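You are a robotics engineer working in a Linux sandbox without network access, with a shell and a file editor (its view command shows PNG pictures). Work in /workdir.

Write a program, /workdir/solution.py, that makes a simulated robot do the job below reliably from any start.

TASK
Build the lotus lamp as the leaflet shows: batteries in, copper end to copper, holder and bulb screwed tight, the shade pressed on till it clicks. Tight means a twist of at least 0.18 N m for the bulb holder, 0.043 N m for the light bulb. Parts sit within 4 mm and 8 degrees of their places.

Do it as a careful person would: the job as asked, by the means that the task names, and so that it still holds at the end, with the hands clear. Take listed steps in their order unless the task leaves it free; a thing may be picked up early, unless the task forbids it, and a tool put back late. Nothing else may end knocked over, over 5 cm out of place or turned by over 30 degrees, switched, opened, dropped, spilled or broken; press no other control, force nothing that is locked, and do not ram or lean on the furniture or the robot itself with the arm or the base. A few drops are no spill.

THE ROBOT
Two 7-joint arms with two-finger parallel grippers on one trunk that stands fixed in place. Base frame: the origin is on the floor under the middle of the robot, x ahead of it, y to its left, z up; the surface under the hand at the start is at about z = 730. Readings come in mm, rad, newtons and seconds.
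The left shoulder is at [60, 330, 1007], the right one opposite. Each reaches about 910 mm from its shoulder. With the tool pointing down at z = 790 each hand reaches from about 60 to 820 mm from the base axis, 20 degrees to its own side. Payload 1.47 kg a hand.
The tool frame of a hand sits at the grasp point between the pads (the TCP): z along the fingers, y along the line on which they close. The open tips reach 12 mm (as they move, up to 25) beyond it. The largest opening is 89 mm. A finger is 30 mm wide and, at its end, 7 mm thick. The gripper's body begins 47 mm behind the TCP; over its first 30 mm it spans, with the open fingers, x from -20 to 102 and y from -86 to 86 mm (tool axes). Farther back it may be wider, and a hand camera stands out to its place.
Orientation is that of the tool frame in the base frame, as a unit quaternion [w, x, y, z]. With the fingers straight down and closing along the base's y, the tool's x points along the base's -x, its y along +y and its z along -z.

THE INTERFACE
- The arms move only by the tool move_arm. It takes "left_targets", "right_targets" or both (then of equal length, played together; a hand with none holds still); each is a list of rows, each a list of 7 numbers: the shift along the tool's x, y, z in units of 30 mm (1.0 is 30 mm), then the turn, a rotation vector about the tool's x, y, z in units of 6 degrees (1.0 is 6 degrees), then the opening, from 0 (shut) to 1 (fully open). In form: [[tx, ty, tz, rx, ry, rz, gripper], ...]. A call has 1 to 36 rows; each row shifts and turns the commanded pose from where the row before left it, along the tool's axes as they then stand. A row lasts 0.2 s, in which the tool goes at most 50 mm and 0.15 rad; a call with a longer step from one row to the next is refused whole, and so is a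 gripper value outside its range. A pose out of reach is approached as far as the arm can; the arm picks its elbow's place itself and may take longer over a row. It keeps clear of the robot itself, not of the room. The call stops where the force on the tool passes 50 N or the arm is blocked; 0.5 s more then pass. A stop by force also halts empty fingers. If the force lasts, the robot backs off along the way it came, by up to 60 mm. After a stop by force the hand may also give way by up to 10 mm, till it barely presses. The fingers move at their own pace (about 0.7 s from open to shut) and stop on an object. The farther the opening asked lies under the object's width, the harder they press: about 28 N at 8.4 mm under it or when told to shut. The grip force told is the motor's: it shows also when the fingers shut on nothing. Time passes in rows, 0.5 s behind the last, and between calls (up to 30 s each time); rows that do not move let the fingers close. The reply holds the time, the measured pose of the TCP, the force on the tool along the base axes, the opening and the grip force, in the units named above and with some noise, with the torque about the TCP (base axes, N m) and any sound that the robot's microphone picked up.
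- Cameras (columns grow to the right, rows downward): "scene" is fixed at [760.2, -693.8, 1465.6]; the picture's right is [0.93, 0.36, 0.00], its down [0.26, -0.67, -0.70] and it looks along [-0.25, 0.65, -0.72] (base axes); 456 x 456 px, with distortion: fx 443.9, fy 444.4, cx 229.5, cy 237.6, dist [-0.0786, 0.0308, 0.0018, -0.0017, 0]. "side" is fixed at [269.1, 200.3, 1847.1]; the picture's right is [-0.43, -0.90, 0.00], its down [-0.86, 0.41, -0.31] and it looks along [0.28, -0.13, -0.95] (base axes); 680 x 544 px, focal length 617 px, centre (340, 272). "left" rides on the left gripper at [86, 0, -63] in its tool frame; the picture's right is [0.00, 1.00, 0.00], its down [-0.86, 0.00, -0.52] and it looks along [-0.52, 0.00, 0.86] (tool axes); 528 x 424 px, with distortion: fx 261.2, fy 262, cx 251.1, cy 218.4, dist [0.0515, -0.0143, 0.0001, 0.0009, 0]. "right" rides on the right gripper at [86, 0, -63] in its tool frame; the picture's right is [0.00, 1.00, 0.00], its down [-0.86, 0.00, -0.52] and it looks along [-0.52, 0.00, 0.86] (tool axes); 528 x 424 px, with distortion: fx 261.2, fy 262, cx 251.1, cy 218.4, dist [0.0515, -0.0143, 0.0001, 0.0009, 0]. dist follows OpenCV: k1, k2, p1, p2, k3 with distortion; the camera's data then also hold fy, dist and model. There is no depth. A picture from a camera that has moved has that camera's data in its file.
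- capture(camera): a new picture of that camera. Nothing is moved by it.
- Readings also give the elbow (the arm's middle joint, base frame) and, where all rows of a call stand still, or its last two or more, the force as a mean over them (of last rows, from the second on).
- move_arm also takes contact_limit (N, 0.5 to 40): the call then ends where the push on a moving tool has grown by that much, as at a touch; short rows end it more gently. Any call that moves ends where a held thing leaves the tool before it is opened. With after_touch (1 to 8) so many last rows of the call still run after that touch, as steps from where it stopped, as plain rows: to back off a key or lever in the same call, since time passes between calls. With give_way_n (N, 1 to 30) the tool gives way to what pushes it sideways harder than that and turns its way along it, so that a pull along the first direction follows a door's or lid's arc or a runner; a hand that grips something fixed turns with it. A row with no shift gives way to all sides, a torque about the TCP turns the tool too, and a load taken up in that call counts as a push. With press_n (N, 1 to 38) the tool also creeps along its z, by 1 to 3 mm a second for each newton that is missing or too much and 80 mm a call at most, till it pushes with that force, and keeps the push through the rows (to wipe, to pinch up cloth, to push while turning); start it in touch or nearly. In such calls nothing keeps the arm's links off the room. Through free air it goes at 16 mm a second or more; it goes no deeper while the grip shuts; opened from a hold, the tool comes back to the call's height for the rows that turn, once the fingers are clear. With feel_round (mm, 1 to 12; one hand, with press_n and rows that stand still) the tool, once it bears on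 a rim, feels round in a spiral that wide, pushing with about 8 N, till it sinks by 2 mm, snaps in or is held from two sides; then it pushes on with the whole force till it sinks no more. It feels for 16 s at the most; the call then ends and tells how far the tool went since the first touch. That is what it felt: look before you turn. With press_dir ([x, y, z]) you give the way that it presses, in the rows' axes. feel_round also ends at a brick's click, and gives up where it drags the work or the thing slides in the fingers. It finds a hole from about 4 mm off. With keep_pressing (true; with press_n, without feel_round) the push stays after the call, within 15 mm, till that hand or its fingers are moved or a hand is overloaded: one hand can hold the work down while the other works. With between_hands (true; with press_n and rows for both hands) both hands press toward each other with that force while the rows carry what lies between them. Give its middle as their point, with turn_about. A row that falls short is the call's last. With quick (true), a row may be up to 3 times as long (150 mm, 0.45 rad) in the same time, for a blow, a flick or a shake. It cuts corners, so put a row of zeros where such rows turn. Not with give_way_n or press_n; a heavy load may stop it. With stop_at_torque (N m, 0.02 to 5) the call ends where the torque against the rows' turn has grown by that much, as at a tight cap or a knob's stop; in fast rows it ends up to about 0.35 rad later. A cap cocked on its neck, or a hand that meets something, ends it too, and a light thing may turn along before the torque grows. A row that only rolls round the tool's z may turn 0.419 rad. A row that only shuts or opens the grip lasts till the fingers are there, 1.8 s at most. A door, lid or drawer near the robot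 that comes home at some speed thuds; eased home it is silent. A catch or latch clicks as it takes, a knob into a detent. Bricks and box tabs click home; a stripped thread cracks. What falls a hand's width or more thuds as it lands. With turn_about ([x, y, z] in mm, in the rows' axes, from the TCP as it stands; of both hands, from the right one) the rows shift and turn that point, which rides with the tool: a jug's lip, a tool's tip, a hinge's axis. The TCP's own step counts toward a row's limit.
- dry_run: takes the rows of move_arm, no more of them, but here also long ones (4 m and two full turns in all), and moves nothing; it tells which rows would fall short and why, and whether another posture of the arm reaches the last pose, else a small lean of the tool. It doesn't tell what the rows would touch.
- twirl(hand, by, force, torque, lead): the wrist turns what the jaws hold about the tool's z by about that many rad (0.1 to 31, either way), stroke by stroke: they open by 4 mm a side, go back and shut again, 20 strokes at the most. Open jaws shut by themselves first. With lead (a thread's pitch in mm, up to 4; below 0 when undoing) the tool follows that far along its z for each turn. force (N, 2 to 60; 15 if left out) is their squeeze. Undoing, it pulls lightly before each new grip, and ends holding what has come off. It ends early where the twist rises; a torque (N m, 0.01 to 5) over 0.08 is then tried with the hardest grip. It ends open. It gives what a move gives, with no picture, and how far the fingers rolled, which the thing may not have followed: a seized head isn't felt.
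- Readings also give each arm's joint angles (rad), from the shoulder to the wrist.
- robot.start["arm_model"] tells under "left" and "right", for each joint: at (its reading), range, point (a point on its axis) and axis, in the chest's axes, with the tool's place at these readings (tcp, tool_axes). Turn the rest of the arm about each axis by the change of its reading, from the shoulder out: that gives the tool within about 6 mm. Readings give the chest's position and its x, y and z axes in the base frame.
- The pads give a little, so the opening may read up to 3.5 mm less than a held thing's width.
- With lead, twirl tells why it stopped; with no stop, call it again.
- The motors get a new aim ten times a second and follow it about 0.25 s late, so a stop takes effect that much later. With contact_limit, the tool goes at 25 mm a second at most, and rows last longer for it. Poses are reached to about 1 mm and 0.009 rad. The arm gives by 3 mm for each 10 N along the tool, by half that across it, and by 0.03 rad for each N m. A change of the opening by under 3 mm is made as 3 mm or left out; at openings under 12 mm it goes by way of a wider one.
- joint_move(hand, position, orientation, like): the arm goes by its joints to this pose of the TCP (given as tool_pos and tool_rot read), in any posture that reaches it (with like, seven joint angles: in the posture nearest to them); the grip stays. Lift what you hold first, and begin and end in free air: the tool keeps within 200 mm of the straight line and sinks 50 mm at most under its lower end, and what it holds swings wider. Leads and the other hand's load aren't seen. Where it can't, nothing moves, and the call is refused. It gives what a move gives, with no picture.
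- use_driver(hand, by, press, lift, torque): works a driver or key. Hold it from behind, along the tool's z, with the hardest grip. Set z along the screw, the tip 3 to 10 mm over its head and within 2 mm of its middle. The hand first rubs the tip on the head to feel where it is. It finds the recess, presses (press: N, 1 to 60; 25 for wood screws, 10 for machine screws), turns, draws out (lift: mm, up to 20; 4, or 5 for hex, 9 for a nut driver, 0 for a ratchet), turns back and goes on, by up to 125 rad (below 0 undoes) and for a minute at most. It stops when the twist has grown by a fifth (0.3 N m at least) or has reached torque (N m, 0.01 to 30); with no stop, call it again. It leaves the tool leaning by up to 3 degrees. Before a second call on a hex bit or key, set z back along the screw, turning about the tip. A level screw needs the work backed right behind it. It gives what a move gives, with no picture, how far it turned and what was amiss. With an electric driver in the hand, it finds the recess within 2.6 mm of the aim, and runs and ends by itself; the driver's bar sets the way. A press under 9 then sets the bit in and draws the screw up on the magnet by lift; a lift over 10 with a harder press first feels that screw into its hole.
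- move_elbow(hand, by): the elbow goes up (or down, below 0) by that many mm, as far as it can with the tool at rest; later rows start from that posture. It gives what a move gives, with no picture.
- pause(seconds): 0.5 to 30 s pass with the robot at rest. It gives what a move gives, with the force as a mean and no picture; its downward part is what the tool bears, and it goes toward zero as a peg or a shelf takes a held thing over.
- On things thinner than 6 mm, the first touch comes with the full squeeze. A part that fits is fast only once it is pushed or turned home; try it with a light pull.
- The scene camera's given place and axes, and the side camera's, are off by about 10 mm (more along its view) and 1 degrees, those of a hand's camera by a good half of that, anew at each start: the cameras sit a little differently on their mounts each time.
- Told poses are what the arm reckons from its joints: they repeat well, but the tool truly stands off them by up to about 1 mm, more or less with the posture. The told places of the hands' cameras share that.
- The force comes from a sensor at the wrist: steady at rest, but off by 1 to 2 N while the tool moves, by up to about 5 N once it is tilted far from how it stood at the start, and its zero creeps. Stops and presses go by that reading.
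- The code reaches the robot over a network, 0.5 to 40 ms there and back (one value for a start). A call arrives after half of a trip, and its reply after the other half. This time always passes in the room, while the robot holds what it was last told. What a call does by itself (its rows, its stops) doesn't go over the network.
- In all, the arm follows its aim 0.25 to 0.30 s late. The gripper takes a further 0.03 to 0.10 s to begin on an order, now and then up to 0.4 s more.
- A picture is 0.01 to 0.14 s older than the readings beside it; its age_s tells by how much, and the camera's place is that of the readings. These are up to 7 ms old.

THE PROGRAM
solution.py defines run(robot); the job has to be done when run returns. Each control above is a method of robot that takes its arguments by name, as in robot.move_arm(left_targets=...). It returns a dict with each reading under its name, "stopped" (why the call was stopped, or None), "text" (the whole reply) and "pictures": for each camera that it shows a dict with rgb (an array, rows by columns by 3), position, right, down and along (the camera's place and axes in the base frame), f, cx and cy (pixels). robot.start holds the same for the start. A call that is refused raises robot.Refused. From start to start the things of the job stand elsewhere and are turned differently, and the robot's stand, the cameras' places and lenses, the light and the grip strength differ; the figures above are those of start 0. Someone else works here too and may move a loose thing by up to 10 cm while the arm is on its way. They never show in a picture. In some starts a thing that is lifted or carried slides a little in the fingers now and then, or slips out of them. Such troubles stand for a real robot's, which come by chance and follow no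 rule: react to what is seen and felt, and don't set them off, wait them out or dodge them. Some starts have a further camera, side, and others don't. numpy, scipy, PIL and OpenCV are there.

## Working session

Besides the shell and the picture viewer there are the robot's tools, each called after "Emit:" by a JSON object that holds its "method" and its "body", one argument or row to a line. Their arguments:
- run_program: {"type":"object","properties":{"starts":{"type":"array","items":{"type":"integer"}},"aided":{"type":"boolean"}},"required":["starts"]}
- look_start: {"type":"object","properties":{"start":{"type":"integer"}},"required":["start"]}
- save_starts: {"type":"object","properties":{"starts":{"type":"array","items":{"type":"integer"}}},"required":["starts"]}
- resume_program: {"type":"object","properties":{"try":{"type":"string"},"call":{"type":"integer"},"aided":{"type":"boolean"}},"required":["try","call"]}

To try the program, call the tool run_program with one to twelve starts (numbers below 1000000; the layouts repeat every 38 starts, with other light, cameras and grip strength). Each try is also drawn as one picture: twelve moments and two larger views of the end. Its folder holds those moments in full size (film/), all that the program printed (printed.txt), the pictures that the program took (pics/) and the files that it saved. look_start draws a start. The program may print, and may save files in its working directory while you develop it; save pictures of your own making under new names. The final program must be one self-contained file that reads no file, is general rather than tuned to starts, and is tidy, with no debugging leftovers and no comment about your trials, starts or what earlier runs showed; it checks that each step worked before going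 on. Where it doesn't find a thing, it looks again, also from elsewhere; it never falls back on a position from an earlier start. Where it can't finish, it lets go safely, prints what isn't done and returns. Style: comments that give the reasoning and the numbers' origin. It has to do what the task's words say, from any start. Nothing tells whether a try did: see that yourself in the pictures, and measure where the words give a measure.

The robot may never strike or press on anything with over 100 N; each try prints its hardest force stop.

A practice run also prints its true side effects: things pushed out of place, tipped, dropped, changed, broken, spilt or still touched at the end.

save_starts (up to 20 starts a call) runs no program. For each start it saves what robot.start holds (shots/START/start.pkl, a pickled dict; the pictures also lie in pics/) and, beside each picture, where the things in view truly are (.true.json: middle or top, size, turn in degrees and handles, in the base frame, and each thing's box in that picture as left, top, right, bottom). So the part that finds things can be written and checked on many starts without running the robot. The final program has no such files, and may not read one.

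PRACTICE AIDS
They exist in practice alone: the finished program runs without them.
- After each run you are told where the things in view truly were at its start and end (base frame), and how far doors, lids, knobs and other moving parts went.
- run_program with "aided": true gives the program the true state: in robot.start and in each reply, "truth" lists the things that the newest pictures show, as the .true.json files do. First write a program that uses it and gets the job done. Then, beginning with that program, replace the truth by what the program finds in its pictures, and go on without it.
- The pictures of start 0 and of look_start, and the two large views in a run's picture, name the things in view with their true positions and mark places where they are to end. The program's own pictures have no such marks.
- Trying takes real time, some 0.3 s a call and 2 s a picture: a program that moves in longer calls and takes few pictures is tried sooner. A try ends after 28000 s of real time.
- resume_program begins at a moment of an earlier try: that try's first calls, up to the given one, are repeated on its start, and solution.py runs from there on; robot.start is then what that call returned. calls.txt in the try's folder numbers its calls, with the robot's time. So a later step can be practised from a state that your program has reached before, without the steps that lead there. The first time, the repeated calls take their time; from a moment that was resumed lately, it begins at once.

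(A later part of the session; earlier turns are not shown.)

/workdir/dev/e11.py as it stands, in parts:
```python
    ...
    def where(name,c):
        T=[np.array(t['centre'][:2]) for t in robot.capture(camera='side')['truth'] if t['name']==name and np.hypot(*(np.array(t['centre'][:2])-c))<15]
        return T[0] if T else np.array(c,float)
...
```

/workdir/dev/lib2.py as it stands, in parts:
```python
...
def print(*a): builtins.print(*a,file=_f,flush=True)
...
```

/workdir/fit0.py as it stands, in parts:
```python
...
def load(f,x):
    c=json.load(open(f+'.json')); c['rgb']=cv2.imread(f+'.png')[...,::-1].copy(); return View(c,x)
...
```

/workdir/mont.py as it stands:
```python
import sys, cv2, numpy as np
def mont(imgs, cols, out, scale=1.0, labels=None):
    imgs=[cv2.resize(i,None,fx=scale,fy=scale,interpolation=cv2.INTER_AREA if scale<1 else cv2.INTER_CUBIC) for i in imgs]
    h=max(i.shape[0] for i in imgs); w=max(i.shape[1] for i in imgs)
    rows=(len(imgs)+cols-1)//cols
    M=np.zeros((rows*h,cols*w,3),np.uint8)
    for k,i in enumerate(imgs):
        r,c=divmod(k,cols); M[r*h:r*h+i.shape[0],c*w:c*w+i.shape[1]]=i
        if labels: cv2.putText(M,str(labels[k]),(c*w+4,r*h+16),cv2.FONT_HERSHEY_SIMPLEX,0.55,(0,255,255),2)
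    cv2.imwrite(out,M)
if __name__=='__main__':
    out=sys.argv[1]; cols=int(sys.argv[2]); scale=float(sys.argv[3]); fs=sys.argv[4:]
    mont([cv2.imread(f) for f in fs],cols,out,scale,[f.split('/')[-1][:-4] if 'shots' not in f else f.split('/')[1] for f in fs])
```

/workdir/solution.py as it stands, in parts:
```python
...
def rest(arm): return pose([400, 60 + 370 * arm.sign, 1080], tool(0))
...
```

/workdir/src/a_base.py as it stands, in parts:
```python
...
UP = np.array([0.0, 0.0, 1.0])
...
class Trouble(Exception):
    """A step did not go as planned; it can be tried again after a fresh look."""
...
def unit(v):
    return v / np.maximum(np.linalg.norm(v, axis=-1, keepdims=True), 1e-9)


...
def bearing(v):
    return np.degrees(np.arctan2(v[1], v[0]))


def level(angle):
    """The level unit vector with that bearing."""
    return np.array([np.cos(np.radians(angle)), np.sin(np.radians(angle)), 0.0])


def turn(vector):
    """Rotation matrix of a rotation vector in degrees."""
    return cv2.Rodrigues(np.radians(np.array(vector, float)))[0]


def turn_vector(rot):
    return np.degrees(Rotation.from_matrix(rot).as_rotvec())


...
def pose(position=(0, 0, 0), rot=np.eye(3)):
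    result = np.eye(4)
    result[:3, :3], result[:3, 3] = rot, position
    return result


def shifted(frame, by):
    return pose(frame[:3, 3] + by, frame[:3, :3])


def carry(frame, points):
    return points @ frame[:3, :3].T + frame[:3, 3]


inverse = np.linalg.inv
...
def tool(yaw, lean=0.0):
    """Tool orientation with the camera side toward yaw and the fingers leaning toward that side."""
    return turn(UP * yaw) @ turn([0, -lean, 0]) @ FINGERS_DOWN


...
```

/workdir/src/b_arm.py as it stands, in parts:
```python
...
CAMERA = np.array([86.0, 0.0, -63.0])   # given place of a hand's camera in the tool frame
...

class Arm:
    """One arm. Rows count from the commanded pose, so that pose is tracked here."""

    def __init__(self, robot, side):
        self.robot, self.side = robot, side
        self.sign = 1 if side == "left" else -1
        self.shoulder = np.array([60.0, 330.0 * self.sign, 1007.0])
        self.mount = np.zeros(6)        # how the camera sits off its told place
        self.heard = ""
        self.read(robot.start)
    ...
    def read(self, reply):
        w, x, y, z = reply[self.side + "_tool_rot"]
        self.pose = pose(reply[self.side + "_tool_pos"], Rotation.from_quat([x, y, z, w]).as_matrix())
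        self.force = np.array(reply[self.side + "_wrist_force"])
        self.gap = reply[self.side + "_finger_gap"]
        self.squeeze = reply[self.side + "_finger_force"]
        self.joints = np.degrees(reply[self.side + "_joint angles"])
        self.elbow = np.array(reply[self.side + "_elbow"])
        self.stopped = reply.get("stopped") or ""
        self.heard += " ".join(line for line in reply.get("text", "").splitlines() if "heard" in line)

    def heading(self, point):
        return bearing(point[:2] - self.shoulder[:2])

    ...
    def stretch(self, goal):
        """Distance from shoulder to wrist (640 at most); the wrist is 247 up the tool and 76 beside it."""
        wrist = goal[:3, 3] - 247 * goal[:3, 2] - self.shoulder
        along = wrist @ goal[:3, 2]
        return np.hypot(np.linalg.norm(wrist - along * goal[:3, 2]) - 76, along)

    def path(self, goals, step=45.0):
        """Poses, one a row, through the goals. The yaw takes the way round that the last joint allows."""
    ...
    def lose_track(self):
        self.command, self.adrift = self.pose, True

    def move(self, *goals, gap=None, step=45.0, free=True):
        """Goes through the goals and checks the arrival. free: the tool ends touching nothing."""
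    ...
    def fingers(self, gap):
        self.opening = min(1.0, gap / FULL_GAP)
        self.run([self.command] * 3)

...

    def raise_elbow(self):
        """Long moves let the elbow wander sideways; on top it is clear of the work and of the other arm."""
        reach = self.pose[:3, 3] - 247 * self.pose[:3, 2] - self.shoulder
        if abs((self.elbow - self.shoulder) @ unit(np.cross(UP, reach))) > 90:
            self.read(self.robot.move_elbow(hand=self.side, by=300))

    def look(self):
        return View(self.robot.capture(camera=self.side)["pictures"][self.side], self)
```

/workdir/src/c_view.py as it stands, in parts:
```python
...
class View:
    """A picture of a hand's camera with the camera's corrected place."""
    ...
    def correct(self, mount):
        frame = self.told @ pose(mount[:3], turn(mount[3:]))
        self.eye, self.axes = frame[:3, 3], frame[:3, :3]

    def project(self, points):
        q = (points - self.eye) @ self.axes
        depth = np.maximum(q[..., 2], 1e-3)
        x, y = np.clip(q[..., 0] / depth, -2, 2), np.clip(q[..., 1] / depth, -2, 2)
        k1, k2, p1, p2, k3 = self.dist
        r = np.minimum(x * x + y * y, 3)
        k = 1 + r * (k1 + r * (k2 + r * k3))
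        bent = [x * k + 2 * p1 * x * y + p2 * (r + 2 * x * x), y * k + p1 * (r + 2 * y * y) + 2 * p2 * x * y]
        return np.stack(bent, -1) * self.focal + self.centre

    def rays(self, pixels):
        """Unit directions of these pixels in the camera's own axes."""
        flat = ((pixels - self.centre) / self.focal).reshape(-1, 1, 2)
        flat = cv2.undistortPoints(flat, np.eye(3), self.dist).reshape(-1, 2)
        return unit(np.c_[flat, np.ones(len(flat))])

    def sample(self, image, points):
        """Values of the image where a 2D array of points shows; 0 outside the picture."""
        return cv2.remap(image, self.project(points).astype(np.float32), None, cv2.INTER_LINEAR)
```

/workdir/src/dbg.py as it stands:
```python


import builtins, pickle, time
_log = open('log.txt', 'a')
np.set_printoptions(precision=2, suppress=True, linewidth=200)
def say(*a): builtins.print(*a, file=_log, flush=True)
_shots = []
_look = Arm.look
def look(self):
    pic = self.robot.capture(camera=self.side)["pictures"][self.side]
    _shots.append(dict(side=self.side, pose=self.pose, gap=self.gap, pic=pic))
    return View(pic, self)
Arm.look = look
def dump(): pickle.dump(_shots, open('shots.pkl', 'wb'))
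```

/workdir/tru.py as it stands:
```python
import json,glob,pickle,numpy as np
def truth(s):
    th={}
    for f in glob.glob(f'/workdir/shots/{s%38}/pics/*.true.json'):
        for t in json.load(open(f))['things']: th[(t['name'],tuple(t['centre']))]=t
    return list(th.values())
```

```bash
cd /workdir && python3 - <<'E'
s=open('src/b_arm.py').read()
a=s.index('    def raise_elbow'); b=s.index('    def look(self):')
s=s[:a]+'''    def rest(self):
        """Goes beside the work, into the posture that leaves every joint the most room."""
        goal = pose([400, 60 + 370 * self.sign, 1090], tool(0))
        high = shifted(self.command, UP * max(0, goal[2, 3] - self.command[2, 3]))
        self.move(self.drawn_in(high))
        x, y, z, w = Rotation.from_matrix(goal[:3, :3]).as_quat().tolist()
        like = np.radians([-self.sign * self.heading(goal[:3, 3]), -25, 0, 122, 0, 83, 0])
        try:
            self.read(self.robot.joint_move(hand=self.side, position=goal[:3, 3].tolist(),
                                            orientation=[w, x, y, z], like=like.tolist()))
            self.lose_track()
        except self.robot.Refused:
            self.move(goal)

    def drawn_in(self, goal):
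        """The goal, moved level toward the shoulder as far as the arm's length demands."""
        while self.stretch(goal) > 625 and np.linalg.norm(goal[:2, 3] - self.shoulder[:2]) > 300:
            goal = shifted(goal, -10 * level(self.heading(goal[:3, 3])))
        return goal

'''+s[b:]
s=s.replace('''        self.elbow = np.array(reply[self.side + "_elbow"])\n''','')
open('src/b_arm.py','w').write(s)
E
cat > dev/survey.py <<'E'
def survey_poses(arm):
    spots = [(540, 430, -45, 25), (540, 240, 30, 15), (600, 200, -10, 52), (530, 30, 45, 25), (720, 40, 10, 38), (720, 240, -25, 31), (680, 260, 0, 0), (700, 450, 25, 31)]
    for x, y, yaw, lean in spots:
        eye = np.array([x, 85 + y * arm.sign, 0.0]); rot = tool(arm.heading(eye) + yaw * arm.sign, lean)
        at = eye - rot @ CAMERA; at[2] = 1050
        yield pose(at, rot)
def survey(robot):
    arms = [Arm(robot, s) for s in ('left', 'right')]
    for arm in arms: arm.rest(); say(arm.joints)
    for arm in arms:
        for g in survey_poses(arm):
            try: arm.move(g)
            except Trouble as e: say(e, g[:3, 3], arm.pose[:3, 3])
            arm.look(); say(arm.joints.round())
        arm.rest(); say('rest', arm.joints)
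    return arms
E
cat > dev/s2.py <<'E'
def run(robot):
    L,R=survey(robot)
    def aim(rot,c,d): 
        return pose(np.array(c,float)-d*(rot@turn([0,-31,0]))[:,2]-rot@CAMERA,rot)
    parts=[(R,'cover',(619,-357,760),190),(R,'leaf',(667,-179,743),175),(R,'sleeve',(452,-219,744),160),(R,'holder',(532,-85,750),170),(R,'battery',(397,-182,743),160),
           (L,'large',(658,482,752),190),(L,'medium',(593,257,757),180),(L,'small',(368,474,758),175),(L,'calyx',(466,348,743),160),(L,'crown',(460,267,741),160),(L,'spacer',(377,260,740),160)]
    last=R
    for arm,name,c,d in parts:
        if arm is not last: last.rest(); last=arm
        h=arm.heading(np.array(c)); out=90*arm.sign
        G=[aim(tool(h,31),c,d+10)]+[aim(tool(h+y,0),c,d) for y in (-130,-45,45,130)]
        if name not in('holder','medium','crown','spacer','battery','sleeve') or 1: G+=[aim(tool(out+y,-28),c,d+45) for y in ((-25,25) if arm is L else (25,-25))]
        first=True
        for g in G:
            try:
                if first: arm.move(shifted(arm.command,UP*60),shifted(g,UP*60),g); first=False
                elif arm.stretch(g)<630: arm.move(g)
                else: say('skip',name); continue
            except Trouble as e: say(name,e)
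            arm.look(); _shots[-1]['name']=name
    dump()
E
cat src/a_base.py src/b_arm.py src/c_view.py src/dbg.py dev/survey.py dev/s2.py > solution.py
```

```text
(no output)
```

Emit:
{"method": "run_program", "body": {
  "starts": [0]
}}

```text
start 0: the program ran to its end; ended at 358 s after 194 calls; force stops 0; side effects: none; picture: runs/022_start0/film.png
truly, at the start (base frame, mm): lamp foot middle [555.0, 79.0, 844.0], turned 114.0 degrees; battery middle [384.0, -119.0, 743.0], turned -78.0 degrees; battery middle [397.0, -182.0, 743.0], turned -78.0 degrees; foot cover middle [619.0, -357.0, 756.0], turned 93.0 degrees; stem sleeve middle [601.0, -263.0, 744.0], turned 143.0 degrees; leaf pair middle [657.0, -90.0, 743.0], turned 23.0 degrees; stem sleeve middle [452.0, -219.0, 744.0], turned -13.0 degrees; leaf pair middle [667.0, -179.0, 743.0], turned -168.0 degrees; stem sleeve middle [606.0, -17.0, 738.0], turned -177.0 degrees; calyx middle [466.0, 348.0, 743.0], turned 173.0 degrees; large petal tier middle [658.0, 482.0, 752.0], turned -62.0 degrees; spacer middle [508.0, 541.0, 740.0], turned 50.0 degrees; medium petal tier middle [593.0, 257.0, 757.0], turned 151.0 degrees; spacer middle [377.0, 260.0, 740.0], turned -16.0 degrees; small petal tier middle [368.0, 474.0, 758.0], turned -39.0 degrees; stamen crown middle [460.0, 267.0, 741.0], turned -97.0 degrees
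truly, at the end (base frame, mm): lamp foot middle [555.0, 79.0, 844.0], turned 114.0 degrees; battery middle [384.0, -119.0, 743.0], turned -78.0 degrees; battery middle [397.0, -182.0, 743.0], turned -78.0 degrees; foot cover middle [619.0, -357.0, 756.0], turned 93.0 degrees; stem sleeve middle [601.0, -263.0, 744.0], turned 143.0 degrees; leaf pair middle [657.0, -90.0, 743.0], turned 23.0 degrees; stem sleeve middle [452.0, -219.0, 744.0], turned -13.0 degrees; leaf pair middle [667.0, -179.0, 743.0], turned -168.0 degrees; stem sleeve middle [606.0, -17.0, 738.0], turned -177.0 degrees; calyx middle [466.0, 348.0, 743.0], turned 173.0 degrees; large petal tier middle [658.0, 482.0, 752.0], turned -62.0 degrees; spacer middle [508.0, 541.0, 740.0], turned 50.0 degrees; medium petal tier middle [593.0, 257.0, 757.0], turned 151.0 degrees; spacer middle [377.0, 260.0, 740.0], turned -16.0 degrees; small petal tier middle [368.0, 474.0, 758.0], turned -39.0 degrees; stamen crown middle [460.0, 267.0, 741.0], turned -97.0 degrees
```

```bash
cd /workdir && cat >> src/c_view.py <<'E'
def calibrate(views):
    """How the camera truly sits on the hand, from marks that show in two of its pictures.

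    With the right mount the two rays to a mark meet. Returns the mount and the marks' places.
    """
    sift, matcher = cv2.SIFT_create(contrastThreshold=0.015), cv2.BFMatcher()
    found = []
    for view in views:
        marks, looks = sift.detectAndCompute(cv2.cvtColor(view.rgb, cv2.COLOR_RGB2GRAY), None)
        if len(marks) > 10:
            # OpenCV's SIFT reports its marks a quarter of a pixel too far right and down.
            found.append((view.told, view.rays(np.array([m.pt for m in marks]) - 0.25), looks))
    pairs = [((a[0], b[0]), (a[1][best.queryIdx], b[1][best.trainIdx]))
             for a, b in itertools.combinations(found, 2)
             for best, second in matcher.knnMatch(a[2], b[2], 2)
             if best.distance < 0.7 * second.distance
             and a[1][best.queryIdx] @ b[1][best.trainIdx] < 0.9999]    # the fingers never move in the picture
    if len(pairs) < 60:
        raise Trouble("the pictures show too little to check the camera")
    frames, rays = (np.array(column) for column in zip(*pairs))

    def lines(mount):
        cameras = frames @ pose(mount[:3], turn(mount[3:]))
        return cameras[..., :3, 3], (cameras[..., :3, :3] @ rays[..., None])[..., 0]

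    def misses(mount):
        eyes, ways = lines(mount)
        normals = np.cross(unit(eyes[:, 1] - eyes[:, 0])[:, None], ways)
        angles = (normals[:, 0] * ways[:, 1]).sum(1) / np.linalg.norm(normals, axis=(1, 2))
        return angles * views[0].focal[0]

    mount = np.zeros(6)
    for pixels in (5, 2, 0.7, 0.3):
        mount = least_squares(misses, mount, loss="cauchy", f_scale=pixels).x
    eyes, ways = lines(mount)
    across = np.cross(ways[:, 0], ways[:, 1])
    square = np.maximum((across ** 2).sum(1), 1e-9)
    depth = (np.cross(eyes[:, 1] - eyes[:, 0], ways[:, 1]) * across).sum(1) / square
    sure = (abs(misses(mount)) < 0.5) & (square > 0.02) & (depth > 0)
    return mount, (eyes[:, 0] + ways[:, 0] * depth[:, None])[sure]


E
cat > off.py <<'E'
import sys,glob,pickle,types,os
src=''.join(open(f).read() for f in sorted(glob.glob('/workdir/src/[a-z]_*.py')))
exec(compile(src,'SRC','exec'))
from mont import mont
from tru import truth
np.set_printoptions(precision=2,suppress=True,linewidth=170)
def shots(run):
    S=pickle.load(open(f'/workdir/runs/{run}/shots.pkl','rb'))
    V=[]
    for s in S:
        v=View(s['pic'],types.SimpleNamespace(pose=s['pose'],gap=s['gap'],mount=np.zeros(6))); v.side=s['side']; v.name=s.get('name'); v.info=s; V.append(v)
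    f=f'/workdir/runs/{run}/cal.pkl'
    if os.path.exists(f): cal=pickle.load(open(f,'rb'))
    else:
        cal={h:calibrate([v for v in V if v.side==h][:8]) for h in ('left','right')}; pickle.dump(cal,open(f,'wb'))
    for v in V: v.correct(cal[v.side][0])
    return V,cal
def crop(v,c,half,size=300,pts=None,gamma=.8):
    uv=v.project(np.array(c,float)); h=half*v.focal[0]/((c-v.eye)@v.axes[:,2]); S=size/2/h
    M=np.array([[S,0,size/2-S*uv[0]],[0,S,size/2-S*uv[1]]]); im=cv2.warpAffine(v.rgb[...,::-1].copy(),M,(size,size),flags=cv2.INTER_CUBIC)
    im=(255*(im/255.)**gamma).astype(np.uint8)
    if pts is not None:
        for q in v.project(pts): cv2.circle(im,tuple(int(a*8) for a in M@[*q,1]),6,(0,0,255),-1,cv2.LINE_AA,3)
    return im
C0=dict(cover=(619,-357,756),leaf=(667,-179,743),sleeve=(452,-219,744),holder=(532,-85,750),battery=(397,-182,743),large=(658,482,752),medium=(593,257,757),small=(368,474,758),calyx=(466,348,743),crown=(460,267,741),spacer=(377,260,740))
E
cat > t2.py <<'E'
from off import *
V,cal=shots('022_start0')
for h in cal: print(h,cal[h][0],len(cal[h][1]))
H=dict(cover=70,leaf=85,large=92,medium=75,small=62,calyx=45)
ims=[]
for n in ('cover','leaf','large','medium','small','calyx'):
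    vs=[v for v in V if v.name==n]; print(n,len(vs))
    ims+=[crop(v,np.array(C0[n]),H[n],300) for v in (vs[0],vs[2],vs[3],vs[-2],vs[-1])]
mont(ims,5,'tmp/a.png')
E
time python3 t2.py; grep -v '^\[' runs/022_start0/log.txt
```

```text
left [-0.83 -7.53  4.4  -0.22 -0.1  -0.33] 306
right [-2.32  5.66  8.14  0.95  0.57  0.16] 292
cover 7
leaf 7
large 6
medium 7
small 7
calyx 7
rest [ -8.59 -24.18  -6.02 120.09  -2.41  83.82 -13.98]
rest [  2.41 -26.59   0.69 122.1    0.17  84.51   2.81]
skip large
spacer the left hand did not arrive (out of reach)
real	0m2.648s
user	0m2.728s
sys	0m0.594s
```

View /workdir/tmp/a.png

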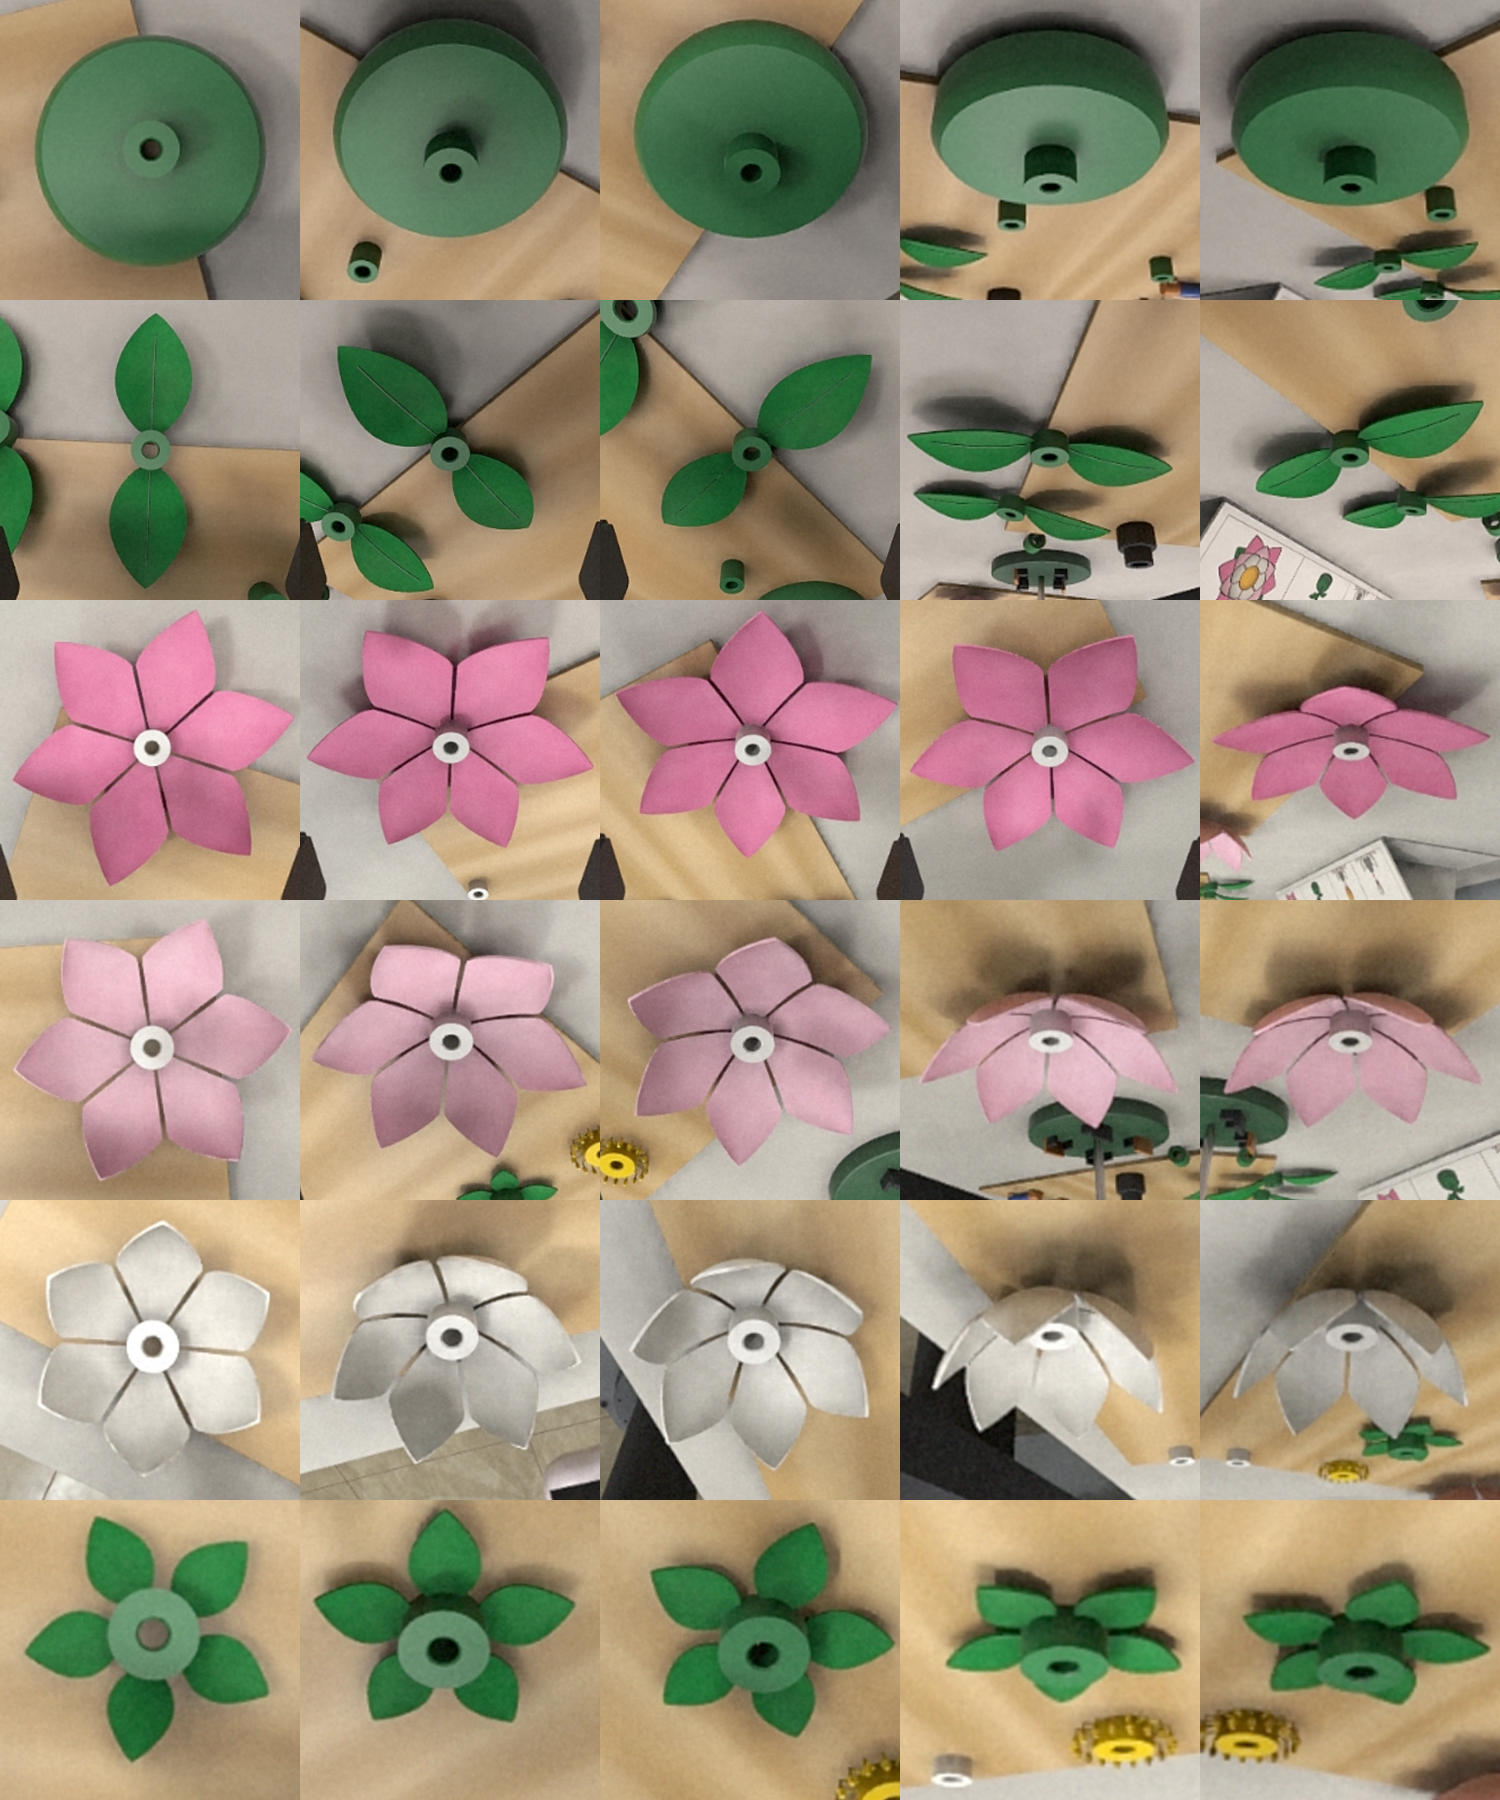

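```bash
cd /workdir && cat > src/d_fit.py <<'E'
# ---------------------------------------------------------------- shapes and their fit to pictures

def spaced(line, step):
    """Points about a step apart along a broken line, and the line's direction at each."""
    points, ways = [], []
    for a, b in zip(line[:-1], line[1:]):
        count = max(1, round(np.linalg.norm(b - a) / step))
        points.append(a + (np.arange(count)[:, None] + 0.5) / count * (b - a))
        ways.append(np.tile(unit(b - a), (count, 1)))
    return np.vstack(points), np.vstack(ways)


def circle(radius, height, step):
    angles = np.linspace(0, 2 * np.pi, int(np.clip(2 * np.pi * radius / step, 16, 72)) + 1)
    return np.c_[radius * np.cos(angles), radius * np.sin(angles), np.full(len(angles), height)]


class Shape:
    """A body turned about z from a profile of (radius, height), with its sharp edges.

    rings are round edges, petal is half the rim of one of the fold petals, lines are other edges.
    """

    def __init__(self, profile, rings=(), petal=(), lines=(), fold=1):
        self.profile, self.petal, self.fold = np.array(profile, float), np.array(petal, float), fold
        self.middle = np.array([0, 0, self.profile[[0, -1], 1].mean()])
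        wall, ways = spaced(self.profile, 2.0)
        slopes = np.arctan2(-ways[:, 0], ways[:, 1])
        # At a rounded outer corner the outline stays while the normal sweeps from one wall to the next.
        legs = np.diff(self.profile, axis=0)
        legs = np.arctan2(-legs[:, 0], legs[:, 1])
        for corner, before, after in zip(self.profile[1:], legs, legs[1:]):
            if tuple(corner) not in rings:
                sweep = np.arange(before, after, 0.08)[1:]
                wall, slopes = np.vstack([wall, np.tile(corner, (len(sweep), 1))]), np.r_[slopes, sweep]
        self.wall = np.c_[wall, np.cos(slopes), np.sin(slopes)]
        lines = [np.array(line, float) for line in lines]
        if len(petal):
            lines += [self.petal, self.petal * [1, -1, 1]]
        lines = [line @ turn(UP * 360 * k / fold).T for line in lines for k in range(fold)]
        lines += [circle(*ring, 2.0) for ring in rings]
        self.points, self.ways = (np.vstack(column) for column in zip(*(spaced(line, 3.0) for line in lines)))

    def edges(self, eye):
        """The edge points that an eye sees, and for each the direction across the edge."""
        radius, height, out, up = self.wall.T
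        cosine = (radius * out - up * (eye[2] - height)) / np.maximum(out * np.hypot(*eye[:2]), 1e-6)
        grazed = abs(cosine) < 1
        angle = np.arctan2(eye[1], eye[0]) + np.r_[np.arccos(cosine[grazed]), -np.arccos(cosine[grazed])]
        radius, height, out, up = np.tile(self.wall[grazed], (2, 1)).T
        points = np.vstack([np.c_[radius * np.cos(angle), radius * np.sin(angle), height], self.points])
        normals = np.vstack([np.c_[out * np.cos(angle), out * np.sin(angle), up],
                             unit(np.cross(self.ways, self.points - eye))])
        sight = points[:, None] + unit(eye - points)[:, None] * np.array([[1, 2, 4, 7, 11, 16, 22, 30]]).T
        body = np.interp(sight[..., 2], self.profile[:, 1], self.profile[:, 0], 0, 0)
        seen = (np.hypot(sight[..., 0], sight[..., 1]) > body - 0.25).all(1)
        return points[seen], normals[seen]


def find_edges(shape, frame, views, reach):
    """Looks up to reach mm across each edge of the shape for an edge in the pictures.

    Returns rows of point, normal, offset of the edge found, its weight (0 to 1) and the pixel size.
    """
    steps = np.linspace(-1, 1, 25)
    rows = [np.zeros((0, 9))]
    for view in views:
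        points, normals = shape.edges(carry(inverse(frame), view.eye))
        points, normals = carry(frame, points), normals @ frame[:3, :3].T
        clear = view.shows(points)
        points, normals = points[clear], normals[clear]
        if not len(points):
            continue
        pixel = np.linalg.norm(points - view.eye, axis=1) / view.focal[0]
        span = np.maximum(reach, 1.5 * pixel)
        line = points[:, None] + normals[:, None] * (span[:, None] * steps)[..., None]
        half = (normals * 0.7 * pixel[:, None])[:, None]
        rise = np.linalg.norm(view.sample(view.tones, line + half) - view.sample(view.tones, line - half), axis=2)
        peak = np.zeros_like(rise)
        peak[:, 1:-1] = (rise[:, 1:-1] >= rise[:, :-2]) & (rise[:, 1:-1] > rise[:, 2:])
        each, best = np.arange(len(rise)), np.clip(np.argmax(peak * np.sqrt(rise) * np.exp(-steps ** 2), 1), 1, 23)
        before, top, after = (rise[each, best + k] for k in (-1, 0, 1))
        between = np.clip(0.5 * (before - after) / np.minimum(before - 2 * top + after, -1e-6), -0.5, 0.5)
        # Grain makes steps of about 0.03 in the tones; from 0.18 on an edge is beyond doubt.
        weight = np.clip((top - 0.03) / 0.15, 0, 1) * peak[each, best]
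        rows.append(np.c_[points, normals, (steps[best] + between / 12) * span, weight, pixel])
    return np.vstack(rows)


def agreement(shape, frame, views):
    """The share of the shape's edges, 0 to 1, that the pictures show within a pixel of their place."""
    rows = find_edges(shape, frame, views, 0)
    return (rows[:, 7] * np.exp(-0.5 * (rows[:, 6] / rows[:, 8]) ** 2)).sum() / max(len(rows), 30)


def fit(shape, guess, views, reach=4.0, slack=(20, 20, 20, 20, 20, 20), axes=np.eye(3)):
    """Moves the shape from the guess till its edges lie on those of the pictures.

    slack tells how far the guess may be wrong: mm along the axes, then degrees about them.
    """
    both = np.kron(np.eye(2), axes)
    stiffness = both @ np.diag(np.r_[slack[:3], np.radians(slack[3:])] ** -2.0) @ both.T
    frame = guess
    for span in reach * np.array([1, 1, 0.7, 0.7, 0.5, 0.35, 0.25, 0.2]):
        rows = find_edges(shape, frame, views, span)
        centre = carry(frame, shape.middle)
        slopes = np.c_[rows[:, 3:6], np.cross(rows[:, :3] - centre, rows[:, 3:6])]
        offset, weight, pixel = rows[:, 6:].T
        strayed = np.r_[centre - carry(guess, shape.middle), np.radians(turn_vector(frame[:3, :3] @ guess[:3, :3].T))]
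        change = np.zeros(6)
        for narrowing in (2, 3, 4, 5):
            misfit = (offset - slopes @ change) * narrowing / np.maximum(span, 2 * pixel)
            trust = weight / (1 + misfit ** 2) / (2 * pixel) ** 2
            change = np.linalg.solve(slopes.T @ (slopes * trust[:, None]) + stiffness,
                                     slopes.T @ (trust * offset) - stiffness @ strayed)
        frame = pose(centre + change[:3], turn(np.degrees(change[3:]))) @ shifted(frame, -centre)
    return frame


E
python3 - <<'E'
s=open('src/b_arm.py').read()
s=s.replace('''class Arm:
''','''def fingertip(gap):
    """How far the tips reach beyond the TCP: they swing on 55 mm links, 12 open and 25 nearly shut."""
    return np.sqrt(55 ** 2 - (gap / 2 - 8.93) ** 2) - 30.04


def gripper_boxes(gap):
    """The hand as boxes (lowest and highest corner) in the tool frame; the first four are the fingers."""
    pad, tip = gap / 2, fingertip(gap)
    one_side = np.array([[[-15.5, pad, tip - 11], [15.5, pad + 7.5, tip]],
                         [[-16, pad, tip - 60], [16, pad + 14, tip - 11]],
                         [[-20, 0, -110], [20, pad + 42, tip - 60]]])
    other_side = np.sort(one_side * [1, -1, 1], axis=1)
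    body = [[[-26, -55, -85], [26, 55, -46]],
            [[-60, -45, -330], [45, 45, -83]],
            [[24, -14, -110], [113, 14, -60]]]      # the camera on its bracket
    return np.concatenate([one_side[:2], other_side[:2], one_side[2:], other_side[2:], body])


class Arm:
''')
open('src/b_arm.py','w').write(s)
s=open('src/c_view.py').read()
s=s.replace('''        self.eye, self.axes = frame[:3, 3], frame[:3, :3]
''','''        self.eye, self.axes = frame[:3, 3], frame[:3, :3]
        self.clear = np.zeros(self.rgb.shape[:2], np.uint8)
        self.clear[3:-3, 3:-3] = 1
        self.hide_hand(self.hand, self.gap)

    def hide(self, points):
        """Leaves out the part of the picture that a convex thing with these corners covers."""
        points = points[(points - self.eye) @ self.axes[:, 2] > 15]
        if len(points) > 2:
            cv2.fillConvexPoly(self.clear, cv2.convexHull(np.round(self.project(points)).astype(np.int32)), 0)

    def hide_hand(self, hand, gap):
        for low, high in gripper_boxes(gap)[:8]:
            self.hide(carry(hand, np.array(list(itertools.product(*zip(low - 1, high + 1))))))

    def shows(self, points):
        column, row = np.clip(np.round(self.project(points)).astype(int), 0, np.array(self.clear.shape[::-1]) - 1).T
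        return self.clear[row, column].T > 0
''')
open('src/c_view.py','w').write(s)
E
cat > t3.py <<'E'
from off import *
V,cal=shots('022_start0')
ims=[]
for v in (V[2],V[10],V[20]):
    im=(255*(v.rgb[...,::-1]/255.)**.5).astype(np.uint8); e=cv2.morphologyEx(v.clear,cv2.MORPH_GRADIENT,np.ones((2,2))); im[e>0]=(0,0,255); ims.append(im)
mont(ims,3,'tmp/a.png',.8)
ims=[]
for n in ('sleeve','holder','battery','crown','spacer'):
    vs=[v for v in V if v.name==n]
    ims+=[crop(v,np.array(C0[n]),32,220) for v in (vs[0],vs[2],vs[3],vs[-2],vs[-1])]
mont(ims,5,'tmp/b.png')
E
python3 t3.py
```

```text
(no output)
```

View /workdir/tmp/a.png

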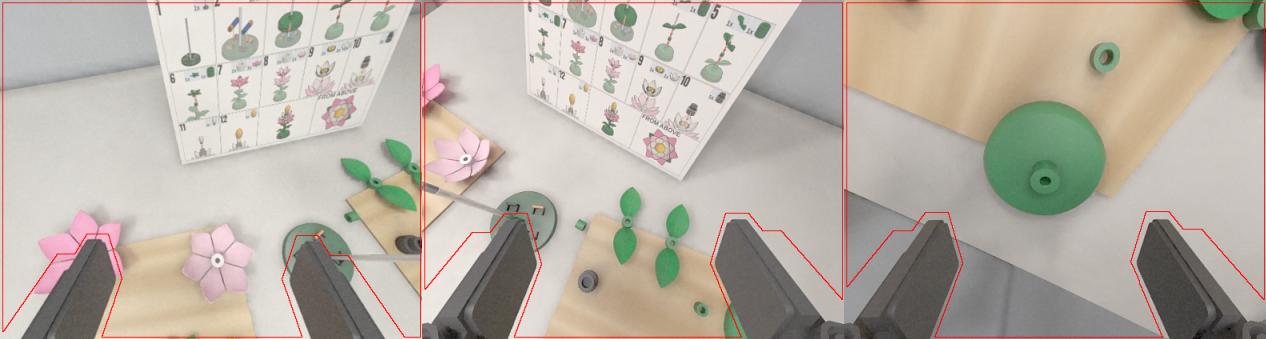

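View /workdir/tmp/b.png

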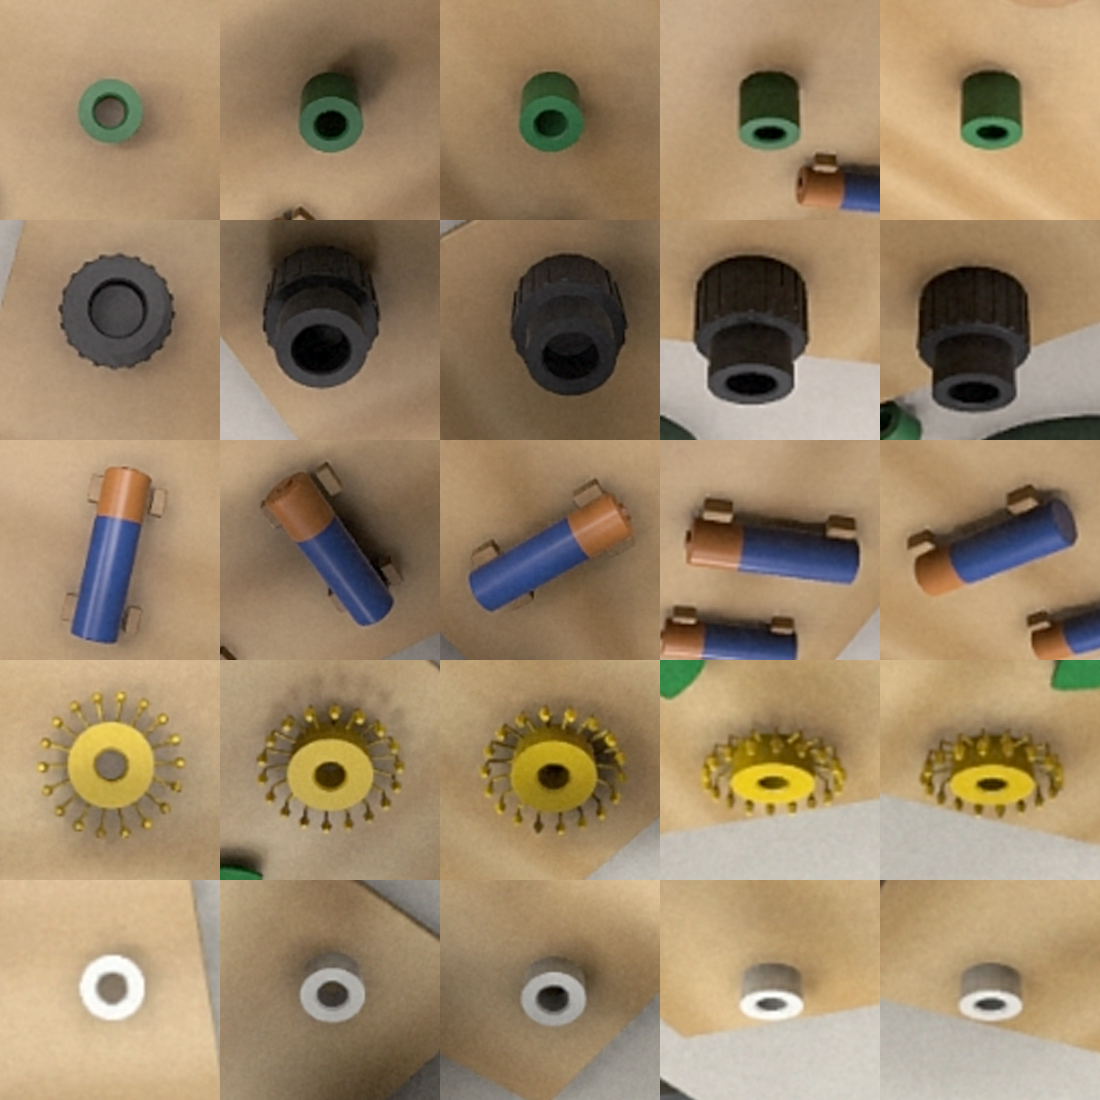

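```bash
cd /workdir && cat > learn.py <<'E'
from off import *
from scipy.spatial import cKDTree
def learn(make,q,sets,reach=(4,4,3,3,3,2,2,2,1.5,1.5,1,1,1,1),prior=.3,lock=(1e-1,1e-1,1e5,1e7,1e7,10)):
    q=np.array(q,float)
    for r in reach:
        sh=make(q); rows=[]; n=len(q)+6*len(sets)
        shs=[make(q+np.eye(len(q))[k]*.03) for k in range(len(q))]
        for si,(views,F) in enumerate(sets):
            for v in views:
                M=find_edges(sh,F,[v],r); P,N=M[:,:3],M[:,3:6]; J=np.zeros((len(M),n))
                if not len(M): continue
                J[:,len(q)+6*si:len(q)+6*si+6]=np.c_[N,np.cross(P-F[:3,3],N)]
                for k,s2 in enumerate(shs):
                    P2=carry(F,s2.edges(carry(inverse(F),v.eye))[0]); d,i=cKDTree(P2).query(P)
                    J[:,k]=np.where(d<.08,((P2[i]-P)*N).sum(1)/.03,0)
                rows.append(np.c_[J,M[:,6:8]])
        A=np.vstack(rows); J,off,w=A[:,:-2],A[:,-2],A[:,-1]; x=np.zeros(n)
        for k in range(4):
            W=w/(1+((off-J@x)/(r/(2+k)))**2); x=np.linalg.solve(J.T@(J*W[:,None])+np.diag([prior]*len(q)+list(lock)*len(sets)),J.T@(W*off))
        q+=x[:len(q)]
        for si,st in enumerate(sets):
            y=x[len(q)+6*si:][:6]; st[1]=pose(st[1][:3,3]+y[:3],turn(np.degrees(y[3:]))@st[1][:3,:3])
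    return q
def show(sh,F,v,half,size=240):
    return crop(v,carry(F,sh.middle),half,size,carry(F,sh.edges(carry(inverse(F),v.eye))[0]))
E
cat > t4.py <<'E'
from learn import *
V,cal=shots('022_start0')
def hub(r,h,hole,**k): return Shape([(r,0),(r,h)],[(r,0),(r,h),(hole,h)],**k)
def cover(q):
    p=[(q[0],0),(q[0],q[1]),(q[2],q[3]),(q[4],q[3]+.01),(q[4],q[5])]; return Shape(p,[p[0],p[2],p[4],(q[6],q[5])])
def holder(q):
    p=[(q[0],0),(q[0],q[1]),(q[2],q[1]+.01),(q[2],q[3])]; return Shape(p,[p[0],p[1],p[3],(q[4],q[3])])
def petals(xs,fold):
    n=len(xs)
    def make(q):
        pts=[(x,q[3+i],q[3+n+i]) for i,x in enumerate(xs)]+[(q[-2],0,q[-1])]
        return Shape([(q[0],0),(q[0],q[1])],[(q[0],q[1]),(q[2],q[1])],pts,fold=fold)
    return make
def tier(fold=6):
    def make(q):
        r=q[3]; pts=[(r,q[4],q[5]),((2*r+q[10])/3,q[6],q[7]),((r+2*q[10])/3,q[8],q[9]),(q[10],0,q[11])]
        return Shape([(q[0],0),(q[0],q[1])],[(q[0],q[1]),(q[2],q[1])],pts,fold=fold)
    return make
J={'cover':(cover,[55,14,52,26,11.5,40,4.6],93,62),'sleeve':(lambda q:hub(*q),[9,16,4.6],0,20),'spacer':(lambda q:hub(*q),[9,9,4.6],0,20),'crown':(lambda q:hub(*q),[12,10,4.6],0,28),
'holder':(holder,[16,19,11.2,33,7.5],0,28),
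'leaf':(petals([14,22,32,42,54,66],2),[11,12,4.6, 6,15,20,21,18,10, 6,8,11,13,14,14, 76.5,14],-168,85),
'calyx':(petals([15,20,26,32],5),[13,14,4.6, 6,9.5,10,6.5, 5,6,7,6, 39,5],173,45),
'large':(tier(),[10.7,15,4.6, 44,24,17, 20,22, 12,26, 80,31],-62,92),
'medium':(tier(),[10.7,16,4.6, 38,21,22, 18,29, 10,35, 61,41],151,75),
'small':(tier(),[10.7,17,4.6, 32,17,22, 15,30, 9,38, 46,45],-39,60)}
ims=[]; out={}
for n,(make,q,yaw,half) in J.items():
    vs=[v for v in V if v.name==n]; c=np.array([*C0[n][:2],736.])
    if n=='calyx': c-=3.5*level(yaw)
    sets=[[vs,pose(c,turn(UP*yaw))]]
    q=learn(make,q,sets); F=sets[0][1]; out[n]=(q,F)
    print(n,q.round(1).tolist(),F[:3,3],round(bearing(F[:3,0]),1),round(agreement(make(q),F,vs),2))
    ims+=[show(make(q),F,v,half) for v in (vs[0],vs[3],vs[-1])]
mont(ims,6,'tmp/a.png'); pickle.dump(out,open('tmp/learn.pkl','wb'))
E
time python3 t4.py
```

```text
cover [54.3, 16.7, 49.7, 23.6, 11.8, 40.0, 4.3] [ 619.31 -357.28  736.  ] 92.7 0.83
sleeve [8.7, 15.9, 4.4] [ 452.07 -218.92  736.  ] 0.0 0.91
spacer [9.3, 8.2, 4.2] [377.06 258.95 736.  ] 0.0 0.83
crown [12.2, 9.0, 4.3] [460.7  266.29 736.  ] -0.0 0.85
holder [13.8, 18.9, 9.6, 32.5, 9.6] [535.06 -84.87 736.  ] 0.2 0.53
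leaf [10.9, 11.9, 4.3, 11.0, 16.9, 20.6, 20.8, 17.1, 9.6, 7.4, 10.7, 13.5, 14.7, 14.5, 12.7, 76.3, 9.7] [ 667.6  -179.05  736.  ] -168.2 0.93
calyx [13.3, 13.1, 4.3, 7.7, 10.0, 9.8, 6.7, 3.1, 3.9, 4.9, 5.4, 39.5, 6.2] [470.18 346.92 736.  ] 173.2 0.87
large [11.4, 15.6, 4.2, 43.4, 26.1, 15.6, 22.0, 20.0, 13.2, 25.1, 81.7, 30.9] [659.19 480.91 736.  ] -62.6 0.88
medium [11.3, 15.4, 4.2, 37.1, 21.8, 18.9, 19.6, 24.0, 12.0, 31.4, 63.0, 40.8] [593.46 255.97 736.  ] 150.8 0.8
small [11.3, 15.0, 4.3, 33.3, 18.3, 22.9, 16.2, 26.5, 10.5, 33.8, 46.9, 45.0] [369.16 472.96 736.  ] -39.0 0.73
real	0m6.508s
user	0m6.382s
sys	0m0.276s
```

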